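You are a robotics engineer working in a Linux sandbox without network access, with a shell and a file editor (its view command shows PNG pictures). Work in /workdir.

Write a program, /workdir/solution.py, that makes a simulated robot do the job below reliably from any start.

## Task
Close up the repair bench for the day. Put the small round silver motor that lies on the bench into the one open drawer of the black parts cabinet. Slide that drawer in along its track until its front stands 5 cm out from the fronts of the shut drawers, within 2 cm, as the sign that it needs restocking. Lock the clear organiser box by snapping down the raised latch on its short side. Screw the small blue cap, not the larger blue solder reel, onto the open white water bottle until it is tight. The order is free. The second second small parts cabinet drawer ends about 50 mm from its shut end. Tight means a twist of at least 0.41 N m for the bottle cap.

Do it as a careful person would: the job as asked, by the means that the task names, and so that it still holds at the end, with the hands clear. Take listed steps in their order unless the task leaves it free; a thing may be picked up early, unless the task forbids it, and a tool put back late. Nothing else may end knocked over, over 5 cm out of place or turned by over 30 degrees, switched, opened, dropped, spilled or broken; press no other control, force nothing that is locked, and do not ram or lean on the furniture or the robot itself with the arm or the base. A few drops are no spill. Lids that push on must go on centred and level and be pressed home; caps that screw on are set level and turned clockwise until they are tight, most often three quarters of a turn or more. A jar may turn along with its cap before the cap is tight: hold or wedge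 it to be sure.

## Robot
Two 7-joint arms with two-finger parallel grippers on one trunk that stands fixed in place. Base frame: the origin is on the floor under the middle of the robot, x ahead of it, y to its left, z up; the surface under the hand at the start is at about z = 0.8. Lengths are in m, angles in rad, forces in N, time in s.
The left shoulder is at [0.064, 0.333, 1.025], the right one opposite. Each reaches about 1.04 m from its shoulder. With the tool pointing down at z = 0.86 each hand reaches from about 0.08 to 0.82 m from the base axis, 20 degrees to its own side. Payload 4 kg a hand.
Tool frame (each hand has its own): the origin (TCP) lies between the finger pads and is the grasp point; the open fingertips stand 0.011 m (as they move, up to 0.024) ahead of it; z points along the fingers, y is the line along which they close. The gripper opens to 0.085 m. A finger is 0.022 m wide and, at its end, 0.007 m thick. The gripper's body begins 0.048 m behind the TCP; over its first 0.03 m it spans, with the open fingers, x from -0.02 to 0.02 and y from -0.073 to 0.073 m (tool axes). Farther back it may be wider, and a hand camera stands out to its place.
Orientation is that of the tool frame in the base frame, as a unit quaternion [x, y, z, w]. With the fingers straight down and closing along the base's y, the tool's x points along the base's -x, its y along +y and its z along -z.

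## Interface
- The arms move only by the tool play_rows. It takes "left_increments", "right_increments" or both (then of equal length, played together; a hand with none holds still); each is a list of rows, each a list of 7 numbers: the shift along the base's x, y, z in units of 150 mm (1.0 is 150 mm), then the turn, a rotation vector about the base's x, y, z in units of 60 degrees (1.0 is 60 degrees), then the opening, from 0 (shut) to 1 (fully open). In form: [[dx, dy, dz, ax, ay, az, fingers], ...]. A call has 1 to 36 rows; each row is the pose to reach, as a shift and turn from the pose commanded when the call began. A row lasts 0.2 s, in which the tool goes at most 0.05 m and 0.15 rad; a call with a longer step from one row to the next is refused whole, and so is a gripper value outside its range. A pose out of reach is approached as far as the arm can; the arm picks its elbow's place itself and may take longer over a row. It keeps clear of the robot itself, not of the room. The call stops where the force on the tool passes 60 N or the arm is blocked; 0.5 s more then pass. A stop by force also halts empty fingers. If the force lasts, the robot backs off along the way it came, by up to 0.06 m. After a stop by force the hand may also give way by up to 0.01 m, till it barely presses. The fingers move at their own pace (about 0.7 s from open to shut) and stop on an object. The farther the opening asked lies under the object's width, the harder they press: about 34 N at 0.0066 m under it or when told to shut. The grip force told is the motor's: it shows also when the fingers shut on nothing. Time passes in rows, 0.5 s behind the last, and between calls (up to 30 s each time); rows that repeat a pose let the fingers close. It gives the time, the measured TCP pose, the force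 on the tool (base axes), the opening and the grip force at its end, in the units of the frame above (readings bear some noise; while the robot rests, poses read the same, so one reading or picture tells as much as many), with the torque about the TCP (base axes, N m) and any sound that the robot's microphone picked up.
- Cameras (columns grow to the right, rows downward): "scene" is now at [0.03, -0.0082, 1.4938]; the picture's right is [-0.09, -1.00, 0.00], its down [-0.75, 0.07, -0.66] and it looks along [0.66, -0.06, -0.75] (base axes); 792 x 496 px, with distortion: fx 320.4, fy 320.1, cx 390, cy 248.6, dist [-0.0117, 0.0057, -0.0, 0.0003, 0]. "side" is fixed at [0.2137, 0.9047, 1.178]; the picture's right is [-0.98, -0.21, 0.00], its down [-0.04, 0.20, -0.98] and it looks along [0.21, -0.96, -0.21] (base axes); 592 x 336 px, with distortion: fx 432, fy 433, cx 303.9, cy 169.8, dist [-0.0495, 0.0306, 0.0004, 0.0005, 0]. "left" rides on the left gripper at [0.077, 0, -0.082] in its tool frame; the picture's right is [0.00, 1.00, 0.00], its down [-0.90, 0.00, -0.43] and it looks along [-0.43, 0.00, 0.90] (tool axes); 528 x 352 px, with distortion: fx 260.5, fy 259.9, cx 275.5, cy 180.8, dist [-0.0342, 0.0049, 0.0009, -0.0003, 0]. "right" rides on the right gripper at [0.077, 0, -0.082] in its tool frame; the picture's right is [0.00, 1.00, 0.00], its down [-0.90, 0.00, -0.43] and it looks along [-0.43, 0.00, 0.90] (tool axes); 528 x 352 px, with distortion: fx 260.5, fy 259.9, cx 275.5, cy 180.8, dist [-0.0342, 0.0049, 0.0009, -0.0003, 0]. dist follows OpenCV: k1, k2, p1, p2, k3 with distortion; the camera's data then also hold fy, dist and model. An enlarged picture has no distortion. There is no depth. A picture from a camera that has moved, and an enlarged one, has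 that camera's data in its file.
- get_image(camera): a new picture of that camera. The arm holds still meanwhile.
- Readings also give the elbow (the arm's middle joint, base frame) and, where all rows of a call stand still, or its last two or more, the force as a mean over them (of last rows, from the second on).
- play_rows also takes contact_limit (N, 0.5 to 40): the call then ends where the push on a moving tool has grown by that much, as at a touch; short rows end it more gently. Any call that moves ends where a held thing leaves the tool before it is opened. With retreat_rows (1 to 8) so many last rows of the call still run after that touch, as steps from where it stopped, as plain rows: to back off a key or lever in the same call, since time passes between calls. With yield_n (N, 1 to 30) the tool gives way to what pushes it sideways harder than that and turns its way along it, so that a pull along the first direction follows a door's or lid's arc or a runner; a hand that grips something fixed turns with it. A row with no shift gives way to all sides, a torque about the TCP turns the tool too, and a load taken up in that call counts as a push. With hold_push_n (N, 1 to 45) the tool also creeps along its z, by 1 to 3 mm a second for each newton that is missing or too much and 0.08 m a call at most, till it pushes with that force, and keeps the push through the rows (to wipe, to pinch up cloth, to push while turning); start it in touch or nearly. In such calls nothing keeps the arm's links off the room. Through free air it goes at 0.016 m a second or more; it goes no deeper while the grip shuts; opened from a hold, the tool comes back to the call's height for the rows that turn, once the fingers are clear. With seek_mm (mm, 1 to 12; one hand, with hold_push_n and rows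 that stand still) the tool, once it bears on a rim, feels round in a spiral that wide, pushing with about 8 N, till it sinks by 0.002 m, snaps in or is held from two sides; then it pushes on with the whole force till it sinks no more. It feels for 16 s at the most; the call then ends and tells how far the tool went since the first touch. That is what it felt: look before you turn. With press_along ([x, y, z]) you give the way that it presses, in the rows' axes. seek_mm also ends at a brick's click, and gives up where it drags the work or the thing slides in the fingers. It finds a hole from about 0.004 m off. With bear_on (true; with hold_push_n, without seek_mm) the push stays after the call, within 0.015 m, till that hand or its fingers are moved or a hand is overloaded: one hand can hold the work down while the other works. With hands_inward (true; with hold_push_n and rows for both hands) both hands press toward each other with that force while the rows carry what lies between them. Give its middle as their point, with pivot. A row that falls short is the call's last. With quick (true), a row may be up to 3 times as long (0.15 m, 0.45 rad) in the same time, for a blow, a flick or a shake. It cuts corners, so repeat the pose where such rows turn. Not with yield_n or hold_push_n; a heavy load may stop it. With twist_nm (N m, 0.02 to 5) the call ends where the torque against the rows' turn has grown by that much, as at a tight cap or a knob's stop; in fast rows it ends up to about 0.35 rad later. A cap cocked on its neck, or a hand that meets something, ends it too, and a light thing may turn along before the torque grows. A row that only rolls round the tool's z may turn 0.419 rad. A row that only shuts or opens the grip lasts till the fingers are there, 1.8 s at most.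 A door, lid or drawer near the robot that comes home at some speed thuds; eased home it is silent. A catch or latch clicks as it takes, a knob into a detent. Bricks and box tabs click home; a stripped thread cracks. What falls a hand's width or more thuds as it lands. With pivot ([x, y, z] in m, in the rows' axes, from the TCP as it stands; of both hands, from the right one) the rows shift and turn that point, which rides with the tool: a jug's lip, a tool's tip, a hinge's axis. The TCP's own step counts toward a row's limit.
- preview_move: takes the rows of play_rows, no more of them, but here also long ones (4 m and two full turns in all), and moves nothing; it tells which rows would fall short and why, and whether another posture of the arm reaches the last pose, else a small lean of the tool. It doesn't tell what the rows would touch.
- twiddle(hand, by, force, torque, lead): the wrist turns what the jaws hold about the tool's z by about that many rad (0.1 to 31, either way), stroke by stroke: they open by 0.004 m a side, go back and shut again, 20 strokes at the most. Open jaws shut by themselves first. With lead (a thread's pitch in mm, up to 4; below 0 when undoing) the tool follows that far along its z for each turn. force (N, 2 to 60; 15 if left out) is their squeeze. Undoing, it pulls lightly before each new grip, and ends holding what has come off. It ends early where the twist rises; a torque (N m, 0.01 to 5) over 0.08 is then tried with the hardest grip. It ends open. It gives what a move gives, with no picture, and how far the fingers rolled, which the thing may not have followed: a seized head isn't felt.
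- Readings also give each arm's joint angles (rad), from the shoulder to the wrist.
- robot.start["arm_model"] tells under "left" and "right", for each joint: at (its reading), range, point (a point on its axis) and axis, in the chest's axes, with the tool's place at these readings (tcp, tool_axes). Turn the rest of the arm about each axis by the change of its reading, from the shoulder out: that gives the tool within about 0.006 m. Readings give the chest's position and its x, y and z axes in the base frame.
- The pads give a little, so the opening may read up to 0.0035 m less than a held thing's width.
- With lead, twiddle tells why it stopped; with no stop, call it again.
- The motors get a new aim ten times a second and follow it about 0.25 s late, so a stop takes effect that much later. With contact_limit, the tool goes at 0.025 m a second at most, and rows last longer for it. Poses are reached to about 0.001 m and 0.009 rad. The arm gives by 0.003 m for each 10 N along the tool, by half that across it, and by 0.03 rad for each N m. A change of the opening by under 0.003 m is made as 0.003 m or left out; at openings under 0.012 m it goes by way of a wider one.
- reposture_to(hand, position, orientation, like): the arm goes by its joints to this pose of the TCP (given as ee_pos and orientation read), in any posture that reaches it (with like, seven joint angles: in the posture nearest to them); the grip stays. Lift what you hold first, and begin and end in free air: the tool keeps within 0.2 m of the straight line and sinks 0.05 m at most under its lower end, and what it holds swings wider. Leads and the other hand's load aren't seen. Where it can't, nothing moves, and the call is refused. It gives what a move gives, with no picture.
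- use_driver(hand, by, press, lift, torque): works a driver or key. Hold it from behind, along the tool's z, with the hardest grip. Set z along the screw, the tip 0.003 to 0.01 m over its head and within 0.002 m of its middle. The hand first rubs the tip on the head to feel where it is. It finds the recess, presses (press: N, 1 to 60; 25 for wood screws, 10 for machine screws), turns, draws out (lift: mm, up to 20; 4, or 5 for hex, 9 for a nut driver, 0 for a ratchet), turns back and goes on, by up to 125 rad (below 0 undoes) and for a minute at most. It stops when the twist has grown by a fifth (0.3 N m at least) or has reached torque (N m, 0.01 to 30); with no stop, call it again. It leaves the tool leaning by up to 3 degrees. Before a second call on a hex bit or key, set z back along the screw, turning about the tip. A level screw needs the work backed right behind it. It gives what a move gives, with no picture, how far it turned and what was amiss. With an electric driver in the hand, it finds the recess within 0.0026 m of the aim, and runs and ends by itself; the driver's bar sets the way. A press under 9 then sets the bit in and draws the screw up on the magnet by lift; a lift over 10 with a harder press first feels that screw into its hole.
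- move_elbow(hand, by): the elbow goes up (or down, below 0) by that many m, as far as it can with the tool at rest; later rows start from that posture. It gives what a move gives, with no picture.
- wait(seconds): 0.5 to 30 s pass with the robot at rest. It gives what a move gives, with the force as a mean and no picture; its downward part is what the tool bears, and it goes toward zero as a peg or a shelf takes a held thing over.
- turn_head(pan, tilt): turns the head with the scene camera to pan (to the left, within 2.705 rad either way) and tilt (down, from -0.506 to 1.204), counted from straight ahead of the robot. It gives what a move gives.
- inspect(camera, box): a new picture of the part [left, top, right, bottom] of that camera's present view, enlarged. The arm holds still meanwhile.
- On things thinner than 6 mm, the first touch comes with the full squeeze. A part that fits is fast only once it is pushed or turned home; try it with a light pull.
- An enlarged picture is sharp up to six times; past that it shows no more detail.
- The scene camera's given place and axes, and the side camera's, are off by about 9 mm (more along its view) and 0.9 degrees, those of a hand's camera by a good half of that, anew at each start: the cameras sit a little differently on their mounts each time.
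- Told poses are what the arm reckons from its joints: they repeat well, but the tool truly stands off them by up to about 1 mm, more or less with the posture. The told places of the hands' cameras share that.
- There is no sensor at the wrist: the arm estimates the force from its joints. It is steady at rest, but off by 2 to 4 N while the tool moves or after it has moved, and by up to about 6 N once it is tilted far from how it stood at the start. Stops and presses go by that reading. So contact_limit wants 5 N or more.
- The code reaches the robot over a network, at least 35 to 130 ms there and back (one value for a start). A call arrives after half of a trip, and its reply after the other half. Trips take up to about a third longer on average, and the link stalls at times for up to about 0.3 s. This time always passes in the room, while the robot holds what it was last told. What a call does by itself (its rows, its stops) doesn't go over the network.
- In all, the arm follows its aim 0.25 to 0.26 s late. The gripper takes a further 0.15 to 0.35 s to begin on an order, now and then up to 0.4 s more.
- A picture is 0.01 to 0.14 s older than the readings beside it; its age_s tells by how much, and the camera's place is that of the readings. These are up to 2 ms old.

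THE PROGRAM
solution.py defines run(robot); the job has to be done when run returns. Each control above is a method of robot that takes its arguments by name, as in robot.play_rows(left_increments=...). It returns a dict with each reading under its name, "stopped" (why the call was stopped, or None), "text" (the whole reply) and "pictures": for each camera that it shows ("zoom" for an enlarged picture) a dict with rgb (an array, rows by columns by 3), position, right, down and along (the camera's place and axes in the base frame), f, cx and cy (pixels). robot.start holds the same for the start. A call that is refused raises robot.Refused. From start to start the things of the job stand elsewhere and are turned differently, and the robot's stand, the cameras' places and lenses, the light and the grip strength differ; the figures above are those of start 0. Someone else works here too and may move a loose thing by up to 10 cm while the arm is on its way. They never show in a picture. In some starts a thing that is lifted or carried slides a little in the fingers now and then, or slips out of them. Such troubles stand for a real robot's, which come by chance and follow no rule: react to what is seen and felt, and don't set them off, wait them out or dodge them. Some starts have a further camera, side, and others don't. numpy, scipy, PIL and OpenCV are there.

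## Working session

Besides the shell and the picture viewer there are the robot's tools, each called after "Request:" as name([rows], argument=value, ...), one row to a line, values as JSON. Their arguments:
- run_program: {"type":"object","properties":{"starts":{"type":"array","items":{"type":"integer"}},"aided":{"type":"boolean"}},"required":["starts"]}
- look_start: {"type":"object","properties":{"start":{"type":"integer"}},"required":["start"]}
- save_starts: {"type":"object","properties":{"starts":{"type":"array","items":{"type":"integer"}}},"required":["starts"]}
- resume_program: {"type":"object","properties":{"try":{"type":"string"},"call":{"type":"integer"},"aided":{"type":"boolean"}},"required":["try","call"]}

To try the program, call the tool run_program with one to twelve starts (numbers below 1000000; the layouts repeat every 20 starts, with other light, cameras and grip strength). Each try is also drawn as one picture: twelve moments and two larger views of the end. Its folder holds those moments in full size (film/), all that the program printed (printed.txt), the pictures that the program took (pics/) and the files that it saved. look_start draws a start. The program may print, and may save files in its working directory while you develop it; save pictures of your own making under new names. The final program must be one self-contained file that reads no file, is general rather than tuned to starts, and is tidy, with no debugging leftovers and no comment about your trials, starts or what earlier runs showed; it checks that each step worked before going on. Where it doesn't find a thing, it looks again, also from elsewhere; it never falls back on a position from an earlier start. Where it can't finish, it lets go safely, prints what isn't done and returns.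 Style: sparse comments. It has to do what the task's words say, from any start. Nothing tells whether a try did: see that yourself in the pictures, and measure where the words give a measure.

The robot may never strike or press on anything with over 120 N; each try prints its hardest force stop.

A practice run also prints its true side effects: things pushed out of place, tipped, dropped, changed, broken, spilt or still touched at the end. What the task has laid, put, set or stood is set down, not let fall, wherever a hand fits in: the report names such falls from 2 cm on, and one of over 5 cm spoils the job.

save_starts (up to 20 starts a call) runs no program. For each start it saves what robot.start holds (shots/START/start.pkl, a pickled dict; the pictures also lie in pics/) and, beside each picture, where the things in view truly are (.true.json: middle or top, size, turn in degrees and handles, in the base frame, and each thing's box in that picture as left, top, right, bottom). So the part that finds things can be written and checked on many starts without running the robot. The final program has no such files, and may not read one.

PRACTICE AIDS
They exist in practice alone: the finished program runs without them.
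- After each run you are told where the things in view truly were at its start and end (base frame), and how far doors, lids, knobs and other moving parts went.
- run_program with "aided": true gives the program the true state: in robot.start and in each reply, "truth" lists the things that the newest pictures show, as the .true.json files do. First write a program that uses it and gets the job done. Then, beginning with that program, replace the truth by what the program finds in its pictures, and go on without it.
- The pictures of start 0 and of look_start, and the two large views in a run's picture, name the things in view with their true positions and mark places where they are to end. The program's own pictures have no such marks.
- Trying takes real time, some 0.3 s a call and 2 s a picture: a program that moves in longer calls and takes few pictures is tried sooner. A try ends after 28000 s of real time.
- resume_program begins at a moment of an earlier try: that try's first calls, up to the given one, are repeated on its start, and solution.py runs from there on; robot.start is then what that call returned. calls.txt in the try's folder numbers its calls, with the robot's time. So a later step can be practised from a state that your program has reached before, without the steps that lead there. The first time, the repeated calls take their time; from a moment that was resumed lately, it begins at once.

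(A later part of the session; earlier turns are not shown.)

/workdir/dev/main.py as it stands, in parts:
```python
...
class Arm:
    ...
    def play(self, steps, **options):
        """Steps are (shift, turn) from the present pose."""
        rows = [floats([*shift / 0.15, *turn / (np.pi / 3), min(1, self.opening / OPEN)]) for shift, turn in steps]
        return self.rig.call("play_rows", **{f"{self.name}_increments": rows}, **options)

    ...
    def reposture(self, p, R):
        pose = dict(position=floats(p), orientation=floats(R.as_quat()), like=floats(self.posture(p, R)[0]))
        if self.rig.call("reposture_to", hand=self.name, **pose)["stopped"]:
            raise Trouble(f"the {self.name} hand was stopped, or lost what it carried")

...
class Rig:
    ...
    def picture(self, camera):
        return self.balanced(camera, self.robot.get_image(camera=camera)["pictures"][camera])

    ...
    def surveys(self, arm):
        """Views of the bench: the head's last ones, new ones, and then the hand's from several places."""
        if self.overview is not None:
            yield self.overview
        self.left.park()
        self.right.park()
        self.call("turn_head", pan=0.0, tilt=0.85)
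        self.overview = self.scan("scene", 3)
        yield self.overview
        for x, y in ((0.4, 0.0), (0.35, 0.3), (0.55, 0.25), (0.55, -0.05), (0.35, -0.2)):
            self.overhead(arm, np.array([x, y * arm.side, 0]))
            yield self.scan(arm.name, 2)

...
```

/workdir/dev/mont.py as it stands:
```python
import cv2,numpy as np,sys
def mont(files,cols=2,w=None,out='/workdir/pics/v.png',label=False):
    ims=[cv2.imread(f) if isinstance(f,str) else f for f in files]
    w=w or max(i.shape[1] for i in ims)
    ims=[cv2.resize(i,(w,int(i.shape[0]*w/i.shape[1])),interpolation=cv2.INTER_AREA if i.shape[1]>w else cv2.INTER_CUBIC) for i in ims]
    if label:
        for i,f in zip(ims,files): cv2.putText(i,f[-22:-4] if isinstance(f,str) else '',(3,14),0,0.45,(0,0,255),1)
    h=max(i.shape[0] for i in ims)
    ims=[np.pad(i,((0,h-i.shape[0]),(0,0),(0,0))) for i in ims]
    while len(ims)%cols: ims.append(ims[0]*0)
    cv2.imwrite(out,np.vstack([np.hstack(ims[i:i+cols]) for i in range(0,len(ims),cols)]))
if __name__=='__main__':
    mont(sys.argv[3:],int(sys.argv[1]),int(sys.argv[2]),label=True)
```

View /workdir/pics/v.png

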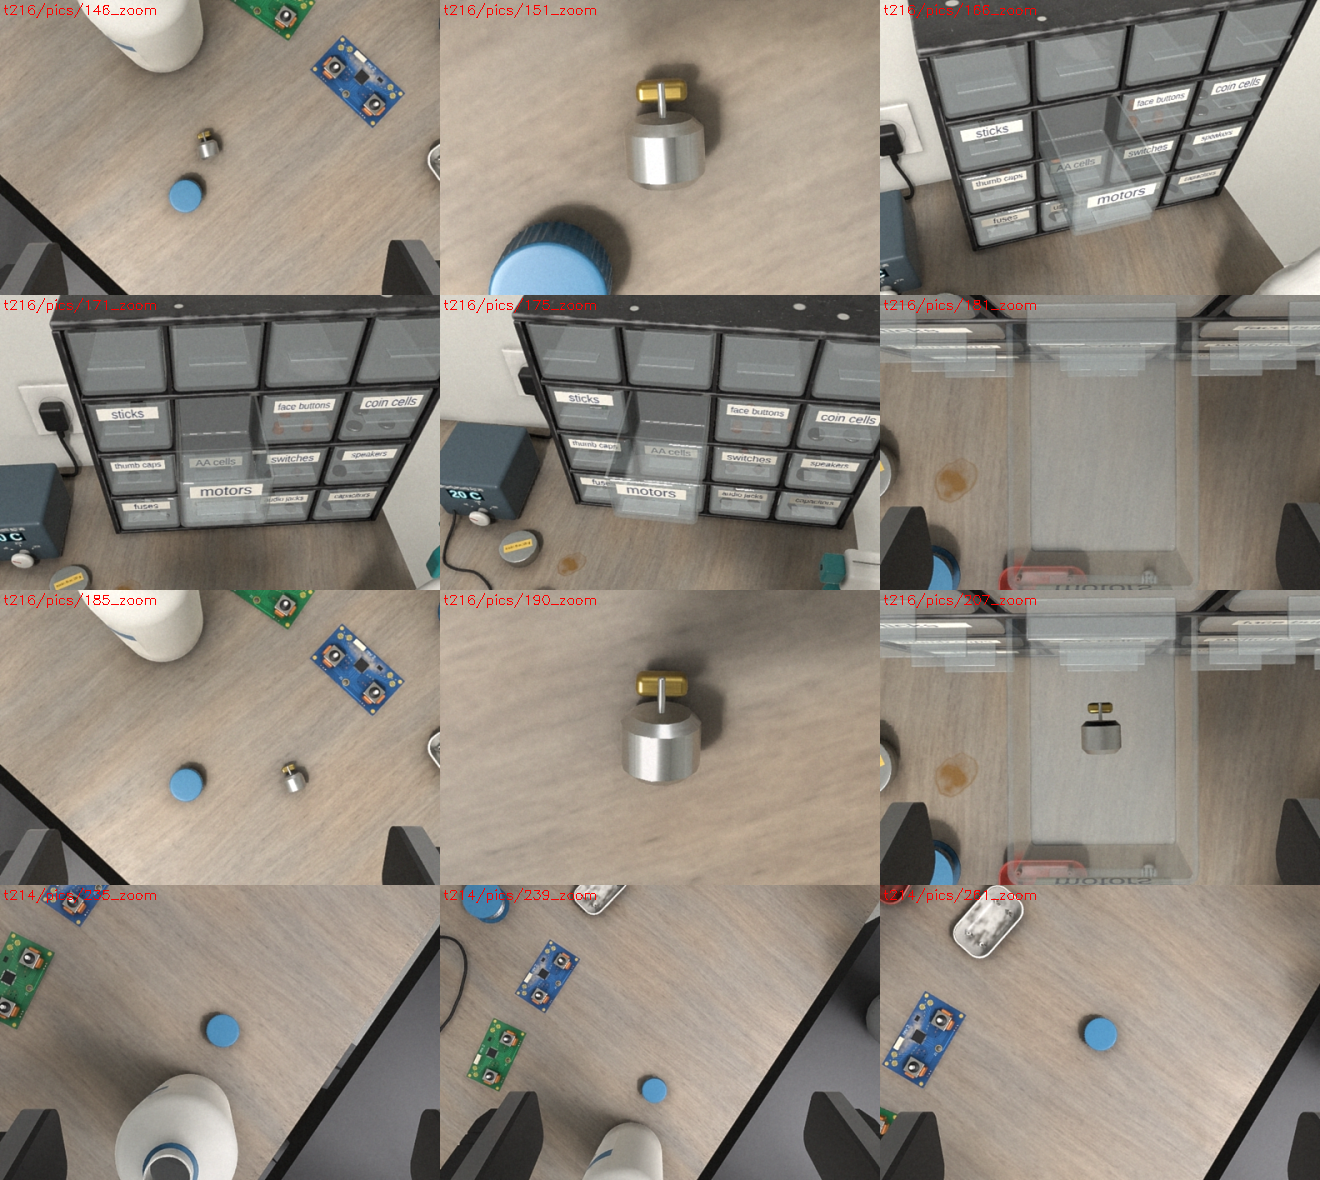

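Request:
run_program(starts=[220,221,222,223,224,225,226,227,228,229], aided=false)

```text
start 220: the program ran to its end; ended at 651 s after 310 calls; force stops 0; side effects: none; picture: runs/048_start220/film.png
truly, at the start (base frame, m): rumble motor middle [0.375, 0.052, 0.81], turned -94.0 degrees; second second small parts cabinet drawer inside top [0.787, -0.282, 0.958], turned -90.0 degrees; second second small parts cabinet drawer middle [0.785, -0.282, 0.975], slid to 0.1248 (shut 0.0, open 0.125); organiser latch middle [0.597, 0.315, 0.845], turned to 80.0 degrees (shut 0.0, open 80.0); water bottle middle [0.442, 0.17, 0.914], turned -103.0 degrees; bottle cap middle [0.32, -0.04, 0.808], turned -90.0 degrees; spray bottle trigger middle [0.615, -0.438, 1.025], turned to -0.0 degrees (shut 0.0, open 20.0); circuit board middle [0.53, -0.09, 0.809], turned -90.0 degrees; rear cover middle [0.53, -0.23, 0.808], turned -101.0 degrees
truly, at the end (base frame, m): rumble motor middle [0.852, -0.283, 0.968], turned -1.0 degrees; second second small parts cabinet drawer middle [0.858, -0.282, 0.975], slid to 0.0515 (shut 0.0, open 0.125); organiser latch middle [0.597, 0.326, 0.833], turned to -0.0 degrees (shut 0.0, open 80.0); water bottle middle [0.44, 0.169, 0.914], turned -108.0 degrees; spray bottle trigger middle [0.615, -0.438, 1.025], turned to -0.0 degrees (shut 0.0, open 20.0); spray bottle middle [0.615, -0.475, 0.935], turned -90.0 degrees; flex film bag middle [0.559, 0.482, 0.841], its own corners [[0.534, 0.519, 0.842], [0.538, 0.442, 0.837], [0.577, 0.452, 0.842], [0.586, 0.516, 0.841]], 100% lying open; direction pad middle [0.527, 0.552, 0.806], turned -90.0 degrees; flex film bag middle [0.566, 0.473, 0.84],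 its own corners [[0.531, 0.524, 0.841], [0.534, 0.427, 0.835], [0.598, 0.424, 0.841], [0.602, 0.517, 0.837]], 100% lying open; repair ticket middle [0.5, -0.48, 0.8], turned -90.0 degrees; direction pad middle [0.544, 0.526, 0.806], turned -65.0 degrees; tested stamp middle [0.5, -0.385, 0.838], turned 0.0 degrees; organiser lid middle [0.587, 0.447, 0.849], turned to -0.0 degrees (shut 0.0, open 185.0); compartment divider middle [0.54, 0.391, 0.821], turned -90.0 degrees; boot-shaped trigger middle [0.58, 0.433, 0.824], turned -90.0 degrees; glossy ribbed trigger middle [0.58, 0.407, 0.834], turned -90.0 degrees
truly, parts that move: second second small parts cabinet drawer slides from 0 (shut) to 125 (open) mm: 124.8 at the start, 51.5 to 124.8 on the way, 51.5 at the end; organiser latch turns from 0 (shut) to 80 (open) degrees: 80 at the start, -0 to 80 on the way, -0 at the end; spray bottle trigger turns from 0 (shut) to 20 (open) degrees: -0 at the start, -0 to -0 on the way, -0 at the end; organiser lid turns from 0 (shut) to 185 (open) degrees: -0 at the start, -0 to -0 on the way, -0 at the end; top second small parts cabinet drawer slides from 0 (shut) to 125 (open) mm: 0 at the start, 0 to 0 on the way, 0 at the end; top third small parts cabinet drawer slides from 0 (shut) to 125 (open) mm: 0 at the start, 0 to 0 on the way, 0 at the end; top left small parts cabinet drawer slides from 0 (shut) to 125 (open) mm: 0 at the start, 0 to 0 on the way, 0 at the end; second third small parts cabinet drawer slides from 0 (shut) to 125 (open) mm: 0 at the start, 0 to 0 on the way, 0 at the end

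start 221: the program ran to its end; ended at 561 s after 285 calls; force stops 0; side effects: none; picture: runs/048_start221/film.png
truly, at the start (base frame, m): rumble motor middle [0.423, -0.067, 0.81], turned -151.0 degrees; second second small parts cabinet drawer inside top [0.787, -0.232, 0.958], turned -90.0 degrees; second second small parts cabinet drawer middle [0.785, -0.232, 0.975], slid to 0.1248 (shut 0.0, open 0.125); organiser latch middle [0.597, 0.365, 0.845], turned to 80.0 degrees (shut 0.0, open 80.0); water bottle middle [0.555, 0.224, 0.914], turned -167.0 degrees; spray bottle trigger middle [0.615, -0.388, 1.025], turned to -0.0 degrees (shut 0.0, open 20.0); bottle cap middle [0.32, 0.01, 0.808], turned -90.0 degrees; rear cover middle [0.53, -0.18, 0.808], turned -101.0 degrees; circuit board middle [0.53, -0.04, 0.809], turned -90.0 degrees
truly, at the end (base frame, m): rumble motor middle [0.871, -0.232, 0.972], turned 73.0 degrees; second second small parts cabinet drawer middle [0.859, -0.232, 0.975], slid to 0.0512 (shut 0.0, open 0.125); organiser latch middle [0.597, 0.376, 0.833], turned to -0.0 degrees (shut 0.0, open 80.0); water bottle middle [0.556, 0.223, 0.914], turned -169.0 degrees; spray bottle trigger middle [0.615, -0.388, 1.025], turned to -0.0 degrees (shut 0.0, open 20.0); flex film bag middle [0.559, 0.532, 0.841], its own corners [[0.534, 0.569, 0.842], [0.538, 0.492, 0.837], [0.577, 0.502, 0.842], [0.586, 0.566, 0.841]], 100% lying open; flex film bag middle [0.566, 0.523, 0.84], its own corners [[0.531, 0.574, 0.841], [0.534, 0.477, 0.835], [0.598, 0.474, 0.841], [0.602, 0.567, 0.837]], 100% lying open; direction pad middle [0.527, 0.602, 0.806], turned -90.0 degrees; organiser lid middle [0.587,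 0.497, 0.849], turned to -0.0 degrees (shut 0.0, open 185.0); direction pad middle [0.544, 0.576, 0.806], turned -65.0 degrees; spray bottle middle [0.615, -0.425, 0.935], turned -90.0 degrees; compartment divider middle [0.54, 0.441, 0.821], turned -90.0 degrees; repair ticket middle [0.5, -0.43, 0.8], turned -90.0 degrees; boot-shaped trigger middle [0.58, 0.483, 0.824], turned -90.0 degrees; glossy ribbed trigger middle [0.58, 0.457, 0.834], turned -90.0 degrees; oval trigger middle [0.589, 0.474, 0.824], turned -90.0 degrees
truly, parts that move: second second small parts cabinet drawer slides from 0 (shut) to 125 (open) mm: 124.8 at the start, 51.2 to 124.8 on the way, 51.2 at the end; organiser latch turns from 0 (shut) to 80 (open) degrees: 80 at the start, -0 to 80 on the way, -0 at the end; spray bottle trigger turns from 0 (shut) to 20 (open) degrees: -0 at the start, -0 to -0 on the way, -0 at the end; organiser lid turns from 0 (shut) to 185 (open) degrees: -0 at the start, -0 to -0 on the way, -0 at the end; top second small parts cabinet drawer slides from 0 (shut) to 125 (open) mm: 0 at the start, 0 to 0 on the way, 0 at the end; top left small parts cabinet drawer slides from 0 (shut) to 125 (open) mm: 0 at the start, 0 to 0 on the way, 0 at the end; top third small parts cabinet drawer slides from 0 (shut) to 125 (open) mm: 0 at the start, 0 to 0 on the way, 0 at the end; second left small parts cabinet drawer slides from 0 (shut) to 125 (open) mm: 0 at the start, 0 to 0 on the way, 0 at the end

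start 222: the program ran to its end; ended at 659 s after 333 calls; force stops 0; side effects: none; picture: runs/048_start222/film.png
truly, at the start (base frame, m): rumble motor middle [0.465, -0.201, 0.81], turned 159.0 degrees; second second small parts cabinet drawer middle [0.835, -0.232, 0.975], slid to 0.1248 (shut 0.0, open 0.125); organiser latch middle [0.647, 0.365, 0.845], turned to 80.0 degrees (shut 0.0, open 80.0); water bottle middle [0.413, 0.336, 0.914], turned 168.0 degrees; bottle cap middle [0.37, 0.01, 0.808], turned -90.0 degrees; spray bottle trigger middle [0.665, -0.388, 1.025], turned to -0.0 degrees (shut 0.0, open 20.0)
truly, at the end (base frame, m): rumble motor middle [0.919, -0.215, 0.968], turned -15.0 degrees; second second small parts cabinet drawer inside top [0.913, -0.232, 0.958], turned -90.0 degrees; second second small parts cabinet drawer middle [0.911, -0.232, 0.975], slid to 0.0486 (shut 0.0, open 0.125); organiser latch middle [0.647, 0.376, 0.833], turned to -0.0 degrees (shut 0.0, open 80.0); water bottle middle [0.414, 0.337, 0.914], turned 167.0 degrees; bottle cap middle [0.414, 0.337, 1.024], turned 145.0 degrees; spray bottle trigger middle [0.665, -0.388, 1.025], turned to -0.0 degrees (shut 0.0, open 20.0); flex film bag middle [0.609, 0.532, 0.841], its own corners [[0.584, 0.569, 0.842], [0.588, 0.492, 0.837], [0.627, 0.502, 0.842], [0.636, 0.566, 0.841]], 100% lying open; compartment divider middle [0.59, 0.557, 0.821], turned -90.0 degrees; flex film bag middle [0.616, 0.523, 0.84], its own corners [[0.581, 0.574, 0.841], [0.584, 0.477, 0.835], [0.648, 0.474, 0.841], [0.652, 0.567, 0.837]], 100% lying open; direction pad middle [0.577, 0.602, 0.806], turned -90.0 degrees; direction pad middle [0.594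, 0.576, 0.806], turned -65.0 degrees; organiser lid middle [0.637, 0.497, 0.849], turned to -0.0 degrees (shut 0.0, open 185.0); compartment divider middle [0.59, 0.441, 0.821], turned -90.0 degrees; repair ticket middle [0.55, -0.43, 0.8], turned -90.0 degrees; spray bottle middle [0.665, -0.425, 0.935], turned -90.0 degrees
truly, parts that move: second second small parts cabinet drawer slides from 0 (shut) to 125 (open) mm: 124.8 at the start, 48.6 to 124.8 on the way, 48.6 at the end; organiser latch turns from 0 (shut) to 80 (open) degrees: 80 at the start, -0 to 80 on the way, -0 at the end; spray bottle trigger turns from 0 (shut) to 20 (open) degrees: -0 at the start, -0 to -0 on the way, -0 at the end; organiser lid turns from 0 (shut) to 185 (open) degrees: -0 at the start, -0 to -0 on the way, -0 at the end; top second small parts cabinet drawer slides from 0 (shut) to 125 (open) mm: 0 at the start, 0 to 0 on the way, 0 at the end; top third small parts cabinet drawer slides from 0 (shut) to 125 (open) mm: 0 at the start, 0 to 0 on the way, 0 at the end; top left small parts cabinet drawer slides from 0 (shut) to 125 (open) mm: 0 at the start, 0 to 0 on the way, 0 at the end; second third small parts cabinet drawer slides from 0 (shut) to 125 (open) mm: 0 at the start, 0 to 0 on the way, 0 at the end

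start 223: the program ran to its end; ended at 600 s after 294 calls; force stops 0; side effects: none; picture: runs/048_start223/film.png
truly, at the start (base frame, m): rumble motor middle [0.327, 0.058, 0.81], turned 28.0 degrees; second second small parts cabinet drawer inside top [0.837, -0.282, 0.958], turned -90.0 degrees; second second small parts cabinet drawer middle [0.835, -0.282, 0.975], slid to 0.1248 (shut 0.0, open 0.125); organiser latch middle [0.647, 0.315, 0.845], turned to 80.0 degrees (shut 0.0, open 80.0); water bottle middle [0.568, 0.185, 0.914], turned 89.0 degrees; bottle cap middle [0.37, -0.04, 0.808], turned -90.0 degrees
truly, at the end (base frame, m): rumble motor middle [0.9, -0.281, 0.968], turned 1.0 degrees; second second small parts cabinet drawer middle [0.909, -0.282, 0.975], slid to 0.0513 (shut 0.0, open 0.125); organiser latch middle [0.647, 0.326, 0.833], turned to -0.0 degrees (shut 0.0, open 80.0); water bottle middle [0.57, 0.185, 0.914], turned 87.0 degrees; spray bottle trigger middle [0.665, -0.438, 1.025], turned to -0.0 degrees (shut 0.0, open 20.0); direction pad middle [0.577, 0.552, 0.806], turned -90.0 degrees; flex film bag middle [0.609, 0.482, 0.841], its own corners [[0.584, 0.519, 0.842], [0.588, 0.442, 0.837], [0.627, 0.452, 0.842], [0.636, 0.516, 0.841]], 100% lying open; repair ticket middle [0.55, -0.48, 0.8], turned -90.0 degrees; spray bottle middle [0.665, -0.475, 0.935], turned -90.0 degrees; flex film bag middle [0.616, 0.473, 0.84], its own corners [[0.581, 0.524, 0.841], [0.584, 0.427, 0.835], [0.648, 0.424, 0.841], [0.652, 0.517, 0.837]], 100% lying open; direction pad middle [0.594, 0.526, 0.806], turned -65.0 degrees; tested stamp middle [0.55, -0.385, 0.838], turned 0.0 degrees; organiser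 lid middle [0.637, 0.447, 0.849], turned to -0.0 degrees (shut 0.0, open 185.0); compartment divider middle [0.59, 0.391, 0.821], turned -90.0 degrees; boot-shaped trigger middle [0.63, 0.433, 0.824], turned -90.0 degrees; glossy ribbed trigger middle [0.63, 0.407, 0.834], turned -90.0 degrees
truly, parts that move: second second small parts cabinet drawer slides from 0 (shut) to 125 (open) mm: 124.8 at the start, 51.3 to 124.8 on the way, 51.3 at the end; organiser latch turns from 0 (shut) to 80 (open) degrees: 80 at the start, -0 to 80 on the way, -0 at the end; spray bottle trigger turns from 0 (shut) to 20 (open) degrees: -0 at the start, -0 to -0 on the way, -0 at the end; organiser lid turns from 0 (shut) to 185 (open) degrees: -0 at the start, -0 to -0 on the way, -0 at the end; top second small parts cabinet drawer slides from 0 (shut) to 125 (open) mm: 0 at the start, 0 to 0 on the way, 0 at the end; top left small parts cabinet drawer slides from 0 (shut) to 125 (open) mm: 0 at the start, 0 to 0 on the way, 0 at the end; top third small parts cabinet drawer slides from 0 (shut) to 125 (open) mm: 0 at the start, 0 to 0 on the way, 0 at the end; second third small parts cabinet drawer slides from 0 (shut) to 125 (open) mm: 0 at the start, 0 to 0 on the way, 0 at the end

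start 224: the program ran to its end; ended at 557 s after 279 calls; force stops 0; side effects: none; picture: runs/048_start224/film.png
truly, at the start (base frame, m): rumble motor middle [0.39, -0.138, 0.81], turned 153.0 degrees; second second small parts cabinet drawer inside top [0.787, -0.281, 0.958], turned -90.0 degrees; second second small parts cabinet drawer middle [0.785, -0.281, 0.975], slid to 0.1248 (shut 0.0, open 0.125); organiser latch middle [0.597, 0.315, 0.845], turned to 80.0 degrees (shut 0.0, open 80.0); water bottle middle [0.334, 0.083, 0.914], turned -71.0 degrees; bottle cap middle [0.32, -0.04, 0.808], turned -90.0 degrees; spray bottle trigger middle [0.615, -0.438, 1.025], turned to -0.0 degrees (shut 0.0, open 20.0); rear cover middle [0.53, -0.23, 0.808], turned -101.0 degrees
truly, at the end (base frame, m): rumble motor middle [0.854, -0.281, 0.968], turned 2.0 degrees; second second small parts cabinet drawer middle [0.857, -0.281, 0.975], slid to 0.0531 (shut 0.0, open 0.125); organiser latch middle [0.597, 0.327, 0.833], turned to -0.0 degrees (shut 0.0, open 80.0); water bottle middle [0.334, 0.083, 0.914], turned -72.0 degrees; spray bottle trigger middle [0.615, -0.438, 1.025], turned to -0.0 degrees (shut 0.0, open 20.0); spray bottle middle [0.615, -0.475, 0.935], turned -90.0 degrees; flex film bag middle [0.559, 0.482, 0.841], its own corners [[0.534, 0.52, 0.842], [0.538, 0.442, 0.837], [0.577, 0.452, 0.842], [0.586, 0.516, 0.841]], 100% lying open; compartment divider middle [0.539, 0.507, 0.821], turned -90.0 degrees; direction pad middle [0.527, 0.552, 0.806], turned -90.0 degrees; flex film bag middle [0.566, 0.473, 0.84], its own corners [[0.531, 0.524, 0.841], [0.534, 0.427, 0.835], [0.598, 0.424, 0.841], [0.602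, 0.517, 0.837]], 100% lying open; repair ticket middle [0.5, -0.48, 0.8], turned -90.0 degrees; direction pad middle [0.544, 0.526, 0.806], turned -65.0 degrees; organiser lid middle [0.587, 0.447, 0.849], turned to -0.0 degrees (shut 0.0, open 185.0); tested stamp middle [0.5, -0.385, 0.838], turned 0.0 degrees; compartment divider middle [0.539, 0.392, 0.821], turned -90.0 degrees; boot-shaped trigger middle [0.58, 0.433, 0.824], turned -90.0 degrees
truly, parts that move: second second small parts cabinet drawer slides from 0 (shut) to 125 (open) mm: 124.8 at the start, 53.1 to 124.8 on the way, 53.1 at the end; organiser latch turns from 0 (shut) to 80 (open) degrees: 80 at the start, -0 to 80 on the way, -0 at the end; spray bottle trigger turns from 0 (shut) to 20 (open) degrees: -0 at the start, -0 to -0 on the way, -0 at the end; organiser lid turns from 0 (shut) to 185 (open) degrees: -0 at the start, -0 to -0 on the way, -0 at the end; top second small parts cabinet drawer slides from 0 (shut) to 125 (open) mm: 0 at the start, 0 to 0 on the way, 0 at the end; top third small parts cabinet drawer slides from 0 (shut) to 125 (open) mm: 0 at the start, 0 to 0 on the way, 0 at the end; top left small parts cabinet drawer slides from 0 (shut) to 125 (open) mm: 0 at the start, 0 to 0 on the way, 0 at the end; second third small parts cabinet drawer slides from 0 (shut) to 125 (open) mm: 0 at the start, 0 to 0 on the way, 0 at the end

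start 225: the program ran to its end; ended at 565 s after 277 calls; force stops 0; side effects: none; picture: runs/048_start225/film.png
truly, at the start (base frame, m): rumble motor middle [0.401, -0.424, 0.81], turned -145.0 degrees; second second small parts cabinet drawer inside top [0.787, -0.282, 0.958], turned -90.0 degrees; second second small parts cabinet drawer middle [0.785, -0.282, 0.975], slid to 0.1248 (shut 0.0, open 0.125); organiser latch middle [0.597, 0.315, 0.845], turned to 80.0 degrees (shut 0.0, open 80.0); water bottle middle [0.491, 0.156, 0.914], turned -172.0 degrees; bottle cap middle [0.32, -0.04, 0.808], turned -90.0 degrees; spray bottle trigger middle [0.615, -0.438, 1.025], turned to -0.0 degrees (shut 0.0, open 20.0); rear cover middle [0.53, -0.23, 0.808], turned -101.0 degrees; circuit board middle [0.53, -0.09, 0.809], turned -90.0 degrees
truly, at the end (base frame, m): rumble motor middle [0.855, -0.284, 0.968], turned 8.0 degrees; second second small parts cabinet drawer middle [0.859, -0.282, 0.975], slid to 0.0512 (shut 0.0, open 0.125); organiser latch middle [0.597, 0.326, 0.833], turned to -0.0 degrees (shut 0.0, open 80.0); water bottle middle [0.49, 0.155, 0.914], turned -173.0 degrees; spray bottle trigger middle [0.615, -0.438, 1.025], turned to -0.0 degrees (shut 0.0, open 20.0); spray bottle middle [0.615, -0.475, 0.935], turned -90.0 degrees; flex film bag middle [0.559, 0.482, 0.841], its own corners [[0.534, 0.519, 0.842], [0.538, 0.442, 0.837], [0.577, 0.452, 0.842], [0.586, 0.516, 0.841]], 100% lying open; compartment divider middle [0.54, 0.507, 0.821], turned -90.0 degrees; direction pad middle [0.527, 0.552, 0.806], turned -90.0 degrees; flex film bag middle [0.566, 0.473, 0.84], its own corners [[0.531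, 0.524, 0.841], [0.534, 0.427, 0.835], [0.598, 0.424, 0.841], [0.602, 0.517, 0.837]], 100% lying open; repair ticket middle [0.5, -0.48, 0.8], turned -90.0 degrees; direction pad middle [0.544, 0.526, 0.806], turned -65.0 degrees; organiser lid middle [0.587, 0.447, 0.849], turned to -0.0 degrees (shut 0.0, open 185.0); tested stamp middle [0.5, -0.385, 0.838], turned 0.0 degrees; compartment divider middle [0.54, 0.391, 0.821], turned -90.0 degrees; boot-shaped trigger middle [0.58, 0.433, 0.824], turned -90.0 degrees
truly, parts that move: second second small parts cabinet drawer slides from 0 (shut) to 125 (open) mm: 124.8 at the start, 51.2 to 124.8 on the way, 51.2 at the end; organiser latch turns from 0 (shut) to 80 (open) degrees: 80 at the start, -0 to 80 on the way, -0 at the end; spray bottle trigger turns from 0 (shut) to 20 (open) degrees: -0 at the start, -0 to -0 on the way, -0 at the end; organiser lid turns from 0 (shut) to 185 (open) degrees: -0 at the start, -0 to -0 on the way, -0 at the end; top second small parts cabinet drawer slides from 0 (shut) to 125 (open) mm: 0 at the start, 0 to 0 on the way, 0 at the end; top left small parts cabinet drawer slides from 0 (shut) to 125 (open) mm: 0 at the start, 0 to 0 on the way, 0 at the end; top third small parts cabinet drawer slides from 0 (shut) to 125 (open) mm: 0 at the start, 0 to 0 on the way, 0 at the end; second third small parts cabinet drawer slides from 0 (shut) to 125 (open) mm: 0 at the start, 0 to 0 on the way, 0 at the end

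start 226: the program ran to its end; ended at 576 s after 284 calls; force stops 0; side effects: none; picture: runs/048_start226/film.png
truly, at the start (base frame, m): rumble motor middle [0.473, -0.034, 0.81], turned -178.0 degrees; second second small parts cabinet drawer inside top [0.787, -0.282, 0.958], turned -90.0 degrees; second second small parts cabinet drawer middle [0.785, -0.282, 0.975], slid to 0.1248 (shut 0.0, open 0.125); organiser latch middle [0.597, 0.315, 0.845], turned to 80.0 degrees (shut 0.0, open 80.0); water bottle middle [0.276, 0.333, 0.914], turned 129.0 degrees; bottle cap middle [0.32, -0.04, 0.808], turned -90.0 degrees; circuit board middle [0.53, -0.09, 0.809], turned -90.0 degrees; circuit board middle [0.53, 0.04, 0.809], turned -82.0 degrees
truly, at the end (base frame, m): rumble motor middle [0.873, -0.278, 0.968], turned 7.0 degrees; second second small parts cabinet drawer middle [0.859, -0.282, 0.975], slid to 0.0504 (shut 0.0, open 0.125); water bottle middle [0.275, 0.334, 0.914], turned 129.0 degrees; bottle cap middle [0.275, 0.334, 1.023], turned 147.0 degrees; spray bottle trigger middle [0.615, -0.438, 1.025], turned to -0.0 degrees (shut 0.0, open 20.0); spray bottle middle [0.615, -0.475, 0.935], turned -90.0 degrees; flex film bag middle [0.559, 0.482, 0.841], its own corners [[0.534, 0.519, 0.842], [0.538, 0.442, 0.837], [0.577, 0.452, 0.842], [0.586, 0.516, 0.841]], 100% lying open; compartment divider middle [0.54, 0.507, 0.821], turned -90.0 degrees; direction pad middle [0.527, 0.552, 0.806], turned -90.0 degrees; flex film bag middle [0.566, 0.473, 0.84], its own corners [[0.531, 0.524, 0.841], [0.534, 0.427, 0.835], [0.598, 0.424, 0.841], [0.602, 0.517, 0.837]], 100% lying open; repair ticket middle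 [0.5, -0.48, 0.8], turned -90.0 degrees; direction pad middle [0.544, 0.526, 0.806], turned -65.0 degrees; organiser lid middle [0.587, 0.447, 0.849], turned to -0.0 degrees (shut 0.0, open 185.0); tested stamp middle [0.5, -0.385, 0.838], turned 0.0 degrees; compartment divider middle [0.54, 0.391, 0.821], turned -90.0 degrees; glossy ribbed trigger middle [0.58, 0.407, 0.834], turned -90.0 degrees
truly, parts that move: second second small parts cabinet drawer slides from 0 (shut) to 125 (open) mm: 124.8 at the start, 50.4 to 124.8 on the way, 50.4 at the end; organiser latch turns from 0 (shut) to 80 (open) degrees: 80 at the start, -0 to 80 on the way, -0 at the end; spray bottle trigger turns from 0 (shut) to 20 (open) degrees: -0 at the start, -0 to -0 on the way, -0 at the end; organiser lid turns from 0 (shut) to 185 (open) degrees: -0 at the start, -0 to -0 on the way, -0 at the end; top second small parts cabinet drawer slides from 0 (shut) to 125 (open) mm: 0 at the start, 0 to 0 on the way, 0 at the end; top left small parts cabinet drawer slides from 0 (shut) to 125 (open) mm: 0 at the start, 0 to 0 on the way, 0 at the end; top third small parts cabinet drawer slides from 0 (shut) to 125 (open) mm: 0 at the start, 0 to 0 on the way, 0 at the end; second third small parts cabinet drawer slides from 0 (shut) to 125 (open) mm: 0 at the start, 0 to 0 on the way, 0 at the end

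start 227: the program ran to its end; ended at 560 s after 291 calls; force stops 0; side effects: none; picture: runs/048_start227/film.png
truly, at the start (base frame, m): rumble motor middle [0.334, -0.257, 0.81], turned -65.0 degrees; second second small parts cabinet drawer inside top [0.837, -0.282, 0.958], turned -90.0 degrees; second second small parts cabinet drawer middle [0.835, -0.282, 0.975], slid to 0.1248 (shut 0.0, open 0.125); organiser latch middle [0.647, 0.315, 0.845], turned to 80.0 degrees (shut 0.0, open 80.0); water bottle middle [0.537, 0.161, 0.914], turned 30.0 degrees; bottle cap middle [0.37, -0.04, 0.808], turned -90.0 degrees
truly, at the end (base frame, m): rumble motor middle [0.908, -0.286, 0.968], turned -2.0 degrees; second second small parts cabinet drawer middle [0.907, -0.282, 0.975], slid to 0.0532 (shut 0.0, open 0.125); organiser latch middle [0.647, 0.326, 0.833], turned to -0.0 degrees (shut 0.0, open 80.0); water bottle middle [0.539, 0.161, 0.914], turned 24.0 degrees; spray bottle trigger middle [0.665, -0.438, 1.025], turned to -0.0 degrees (shut 0.0, open 20.0); direction pad middle [0.577, 0.552, 0.806], turned -90.0 degrees; flex film bag middle [0.609, 0.482, 0.841], its own corners [[0.584, 0.519, 0.842], [0.588, 0.442, 0.837], [0.627, 0.452, 0.842], [0.636, 0.516, 0.841]], 100% lying open; repair ticket middle [0.55, -0.48, 0.8], turned -90.0 degrees; spray bottle middle [0.665, -0.475, 0.935], turned -90.0 degrees; flex film bag middle [0.616, 0.473, 0.84], its own corners [[0.581, 0.524, 0.841], [0.584, 0.427, 0.835], [0.648, 0.424, 0.841], [0.652, 0.517, 0.837]], 100% lying open; direction pad middle [0.594, 0.526, 0.806], turned -65.0 degrees; tested stamp middle [0.55, -0.385, 0.838], turned 0.0 degrees; organiser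 lid middle [0.637, 0.447, 0.849], turned to -0.0 degrees (shut 0.0, open 185.0); compartment divider middle [0.59, 0.391, 0.821], turned -90.0 degrees; boot-shaped trigger middle [0.63, 0.433, 0.824], turned -90.0 degrees; glossy ribbed trigger middle [0.63, 0.407, 0.834], turned -90.0 degrees
truly, parts that move: second second small parts cabinet drawer slides from 0 (shut) to 125 (open) mm: 124.8 at the start, 53.2 to 124.8 on the way, 53.2 at the end; organiser latch turns from 0 (shut) to 80 (open) degrees: 80 at the start, -0 to 80 on the way, -0 at the end; spray bottle trigger turns from 0 (shut) to 20 (open) degrees: -0 at the start, -0 to -0 on the way, -0 at the end; organiser lid turns from 0 (shut) to 185 (open) degrees: -0 at the start, -0 to -0 on the way, -0 at the end; top second small parts cabinet drawer slides from 0 (shut) to 125 (open) mm: 0 at the start, 0 to 0 on the way, 0 at the end; top left small parts cabinet drawer slides from 0 (shut) to 125 (open) mm: 0 at the start, 0 to 0 on the way, 0 at the end; top third small parts cabinet drawer slides from 0 (shut) to 125 (open) mm: 0 at the start, 0 to 0 on the way, 0 at the end; second third small parts cabinet drawer slides from 0 (shut) to 125 (open) mm: 0 at the start, 0 to 0 on the way, 0 at the end

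start 228: the program ran to its end; ended at 573 s after 278 calls; force stops 0; side effects: none; picture: runs/048_start228/film.png
truly, at the start (base frame, m): rumble motor middle [0.285, -0.424, 0.81], turned -167.0 degrees; second second small parts cabinet drawer middle [0.785, -0.332, 0.975], slid to 0.1248 (shut 0.0, open 0.125); organiser latch middle [0.597, 0.265, 0.845], turned to 80.0 degrees (shut 0.0, open 80.0); water bottle middle [0.349, 0.118, 0.914], turned -154.0 degrees; bottle cap middle [0.32, -0.09, 0.808], turned -90.0 degrees
truly, at the end (base frame, m): rumble motor middle [0.868, -0.336, 0.968], turned 1.0 degrees; second second small parts cabinet drawer middle [0.859, -0.332, 0.975], slid to 0.0504 (shut 0.0, open 0.125); organiser latch middle [0.597, 0.276, 0.833], turned to -0.0 degrees (shut 0.0, open 80.0); water bottle middle [0.349, 0.115, 0.914], turned -159.0 degrees; spray bottle trigger middle [0.615, -0.488, 1.025], turned to -0.0 degrees (shut 0.0, open 20.0); spray bottle middle [0.615, -0.525, 0.935], turned -90.0 degrees; tested stamp middle [0.5, -0.435, 0.838], turned 0.0 degrees; repair ticket middle [0.5, -0.53, 0.8], turned -90.0 degrees; direction pad middle [0.527, 0.502, 0.806], turned -90.0 degrees; flex film bag middle [0.559, 0.432, 0.841], its own corners [[0.534, 0.469, 0.842], [0.538, 0.392, 0.837], [0.577, 0.402, 0.842], [0.586, 0.466, 0.841]], 100% lying open; direction pad middle [0.544, 0.476, 0.806], turned -65.0 degrees; flex film bag middle [0.566, 0.423, 0.84], its own corners [[0.531, 0.474, 0.841], [0.534, 0.377, 0.835], [0.598, 0.374, 0.841], [0.602, 0.467, 0.837]], 100% lying open; organiser lid middle [0.587, 0.397, 0.849], turned to -0.0 degrees (shut 0.0, open 185.0); compartment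 divider middle [0.54, 0.341, 0.821], turned -90.0 degrees; parts organiser middle [0.587, 0.403, 0.821], turned -90.0 degrees; cleaning brush middle [0.56, -0.37, 0.808], turned 0.0 degrees
truly, parts that move: second second small parts cabinet drawer slides from 0 (shut) to 125 (open) mm: 124.8 at the start, 50.4 to 124.8 on the way, 50.4 at the end; organiser latch turns from 0 (shut) to 80 (open) degrees: 80 at the start, -0 to 80 on the way, -0 at the end; spray bottle trigger turns from 0 (shut) to 20 (open) degrees: -0 at the start, -0 to -0 on the way, -0 at the end; organiser lid turns from 0 (shut) to 185 (open) degrees: -0 at the start, -0 to -0 on the way, -0 at the end; top left small parts cabinet drawer slides from 0 (shut) to 125 (open) mm: 0 at the start, 0 to 0 on the way, 0 at the end; top second small parts cabinet drawer slides from 0 (shut) to 125 (open) mm: 0 at the start, 0 to 0 on the way, 0 at the end; top third small parts cabinet drawer slides from 0 (shut) to 125 (open) mm: 0 at the start, 0 to 0 on the way, 0 at the end; second left small parts cabinet drawer slides from 0 (shut) to 125 (open) mm: 0 at the start, 0 to 0 on the way, 0 at the end

start 229: the program ran to its end; ended at 666 s after 334 calls; force stops 0; side effects: none; picture: runs/048_start229/film.png
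truly, at the start (base frame, m): rumble motor middle [0.239, -0.392, 0.81], turned 90.0 degrees; second second small parts cabinet drawer inside top [0.737, -0.282, 0.958], turned -90.0 degrees; second second small parts cabinet drawer middle [0.735, -0.282, 0.975], slid to 0.1248 (shut 0.0, open 0.125); organiser latch middle [0.547, 0.315, 0.845], turned to 80.0 degrees (shut 0.0, open 80.0); water bottle middle [0.378, 0.007, 0.914], turned 110.0 degrees; circuit board middle [0.48, 0.04, 0.809], turned -82.0 degrees; bottle cap middle [0.27, -0.04, 0.808], turned -90.0 degrees; rear cover middle [0.48, -0.23, 0.808], turned -101.0 degrees; tested stamp middle [0.45, -0.385, 0.838], turned 0.0 degrees; circuit board middle [0.48, -0.09, 0.809], turned -90.0 degrees
truly, at the end (base frame, m): rumble motor middle [0.798, -0.282, 0.968], turned 0.0 degrees; second second small parts cabinet drawer inside top [0.81, -0.282, 0.958], turned -90.0 degrees; second second small parts cabinet drawer middle [0.809, -0.282, 0.975], slid to 0.051 (shut 0.0, open 0.125); water bottle middle [0.378, 0.006, 0.914], turned 109.0 degrees; spray bottle trigger middle [0.565, -0.438, 1.025], turned to -0.0 degrees (shut 0.0, open 20.0); spray bottle middle [0.565, -0.475, 0.935], turned -90.0 degrees; flex film bag middle [0.509, 0.482, 0.841], its own corners [[0.484, 0.519, 0.842], [0.488, 0.442, 0.837], [0.527, 0.452, 0.842], [0.536, 0.516, 0.841]], 100% lying open; compartment divider middle [0.49, 0.507, 0.821], turned -90.0 degrees; flex film bag middle [0.516, 0.473, 0.84], its own corners [[0.481, 0.524, 0.841], [0.484, 0.427, 0.835], [0.548, 0.424, 0.841], [0.552, 0.517, 0.837]], 100% lying open; direction pad middle [0.477, 0.552, 0.806], turned -90.0 degrees; direction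 pad middle [0.494, 0.526, 0.806], turned -65.0 degrees; repair ticket middle [0.45, -0.48, 0.8], turned -90.0 degrees; organiser lid middle [0.537, 0.447, 0.849], turned to -0.0 degrees (shut 0.0, open 185.0); tested stamp middle [0.45, -0.385, 0.838], turned 0.0 degrees; compartment divider middle [0.49, 0.391, 0.821], turned -90.0 degrees; glossy ribbed trigger middle [0.53, 0.407, 0.834], turned -90.0 degrees
truly, parts that move: second second small parts cabinet drawer slides from 0 (shut) to 125 (open) mm: 124.8 at the start, 51 to 124.8 on the way, 51 at the end; organiser latch turns from 0 (shut) to 80 (open) degrees: 80 at the start, -0 to 80 on the way, -0 at the end; heat dial turns from 0 (shut) to 120 (open) degrees: 0 at the start, 0 to 0 on the way, 0 at the end; organiser lid turns from 0 (shut) to 185 (open) degrees: -0 at the start, -0 to -0 on the way, -0 at the end; spray bottle trigger turns from 0 (shut) to 20 (open) degrees: -0 at the start, -0 to -0 on the way, -0 at the end; top second small parts cabinet drawer slides from 0 (shut) to 125 (open) mm: 0 at the start, 0 to 0 on the way, 0 at the end; top left small parts cabinet drawer slides from 0 (shut) to 125 (open) mm: 0 at the start, 0 to 0 on the way, 0 at the end; top third small parts cabinet drawer slides from 0 (shut) to 125 (open) mm: 0 at the start, 0 to 0 on the way, 0 at the end
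```

```bash
cd /workdir; wc -c runs/048_start22*/printed.txt; python dev/mont.py 3 500 runs/048_start22{0,1,2,3,4,5,6,7,8,9}/film/11_*; for k in 220 221 222 223 226 227 229; do echo == $k; awk '{printf "%s:%s ", $1, $4}' runs/048_start$k/calls.txt | sed 's/play_rows/p/g; s/get_image/I/g; s/inspect/Z/g; s/reposture_to/R/g; s/wait/w/g' | tr ' ' '\n' | cut -d: -f2 | tr -d '\n' | sed 's/turn_head/H/g; s/IZ/L/g'; echo; done; echo == 225;  awk '{printf "%s ", $4}' runs/048_start225/calls.txt | sed 's/play_rows/p/g; s/get_image/I/g; s/inspect/Z/g; s/reposture_to/R/g; s/wait/w/g; s/ //g; s/turn_head/H/g; s/IZ/L/g'
```

```text
0 runs/048_start220/printed.txt
0 runs/048_start221/printed.txt
0 runs/048_start222/printed.txt
0 runs/048_start223/printed.txt
0 runs/048_start224/printed.txt
0 runs/048_start225/printed.txt
0 runs/048_start226/printed.txt
0 runs/048_start227/printed.txt
0 runs/048_start228/printed.txt
0 runs/048_start229/printed.txt
0 total
== 220
RpRpIRpIRpIRpIRpIRpRpIRpIRpIRpIRpIpRpHLZZZZZZZZRpLRpppRpLpRpLpppppRpLRpLRpLRpppRpLRpLRpLpRpLRpLRpLpRpLRpLRpLppRppRpLRpLRpLpRpLRpLRpLppppppRpppppppLpRppRpLRpLRpLppRppppppRpLRpLRpLppRppRpLRpLpRpLIpRpLRpLppppwLppRpLwLpppppppRpLLRpRpLppppRpLppppwpwpwpwpwpwpwpwwpwppRpppRppp
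== 221
RpRpIRpIRpIRpIRpIRpRpIRpIRpIRpIRpIpRpHLZZZZZZZZRpLRpppRpLpRpLpppppRpLRpLRpLRpppRpLRpLRpLRpLpRpLRpLRpLpRpLRpLRpLppppppRpppppppLpRppRpLRpLRpLppRppppppRpLRpLRpLppRppRpLRpLpRpLIpRpLRpLppppwLppRpLwLppppppppppRpLLRpRpLppppRpLppppwpwpwpwpwpwpwwpwppRpppRppp
== 222
RpRpIRpIRpIRpIRpIRpRpIRpIRpIRpIRpIpRpHLZZZZZZZZRpLRpppRpLpRpLpppppRpLRpLRpLRpppRpLRpLRpLRpLpRpLRpLRpLRpLpRpLRpLRpLpppppppRppRpLRpLRpLRpLpRpLRpLRpLppppppRpppppppLpRppRpLRpLRpLppRppppppRpLRpLRpLppRppRpLRpLpRpLIpRpLRpLppppwLppRpLwLppppppppppRpLLRpRpLpppppppRpLppppwpwpwpwpwpwpwpwwpwppRpppRppp
== 223
RpRpIRpIRpIRpIRpIRpRpIRpIRpIRpIRpIpRpHLZZZZZZZZRpLRpppRpLpRpLpppppppppppRpLRpLRpLRpppRpLRpLRpLRpLRpLpRpLRpLRpLpRpLRpLRpLppppppRppppppRpLpRppRpLRpLRpLppRppppppRpLRpLRpLppRppRpLRpLpRpLIpRpLRpLppppwLppRpLwLppppppppppRpLLRpRpLppppRpLppppwpwpwpwpwpwwpwppRpppRppp
== 226
RpRpIRpIRpIRpIRpIRpRpIRpIRpIRpIRpIpRpHLZZZZZZZZRpLRpppRpLpRpLpppppRpLRpLRpLRpppRpLRpLRpLRpLpRpLRpLRpLpRpLRpLRpLppppppRpppppppLpRppRpLRpLRpLppRppppppRpLRpLRpLppRppRpLRpLpRpLIpRpLRpLppppwLppRpLwLpppppppppRpLLRpRpLppppRpLppppwpwpwpwpwpwpwwpwppRpppRppp
== 227
RpRpIRpIRpIRpIRpIRpRpIRpIRpIRpIRpIpRpHLZZZZZZZZRpLRpppRpLpRpLpppppRpLRpLRpLRpppRpLRpLRpLRpLpRpLRpLRpLpRpLRpLRpLppppppRpppppppLpRppRpLRpLRpLppRppppppRpLRpLRpLppRppRpLRpLpRpLIpRpLRpLppppwLppRpLwLppppppppppRpLLRpRpLppppRpLppppwpwpwpwpwpwpwpwpwpwwpwppRpppRppp
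== 229
RpRpIRpIRpIRpIRpIRpRpIRpIRpIRpIRpIpRpHLZZZZZZZZRpLRpppRpLpRpLppppppppRpLRpLRpLRpppRpLRpLRpLpRpLRpLpRpLpRpLRpLRpLpppppppRppRpLRpLRpLpRpLRpLRpLppppppRpppppppLpRppRpLRpLRpLppRppppppRpLRpLRpLppRppRpLRpLpRpLIpRpLRpLppppwLppRpLwLppppppppppRpLLRpRpLppppRpLppppwpwpwpwwpwpRpLppppwpwpwpwwpwppRpppRppp
== 225
RpRpIRpIRpIRpIRpIRpRpIRpIRpIRpIRpIpRpHLZZZZZZZZRpLRpppRpLpRpLpppppRpLRpLRpLRpppRpLRpLRpLpRpLRpLRpLpRpLRpLRpLppppppRpppppppLpRppRpLRpLRpLppRppppppRpLRpLRpLppRppRpLRpLpRpLIpRpLRpLppppwLppRpLwLppppppppppRpLLRpRpLppppRpLppppwpwpwpwpwwpwppRpppRppp
```

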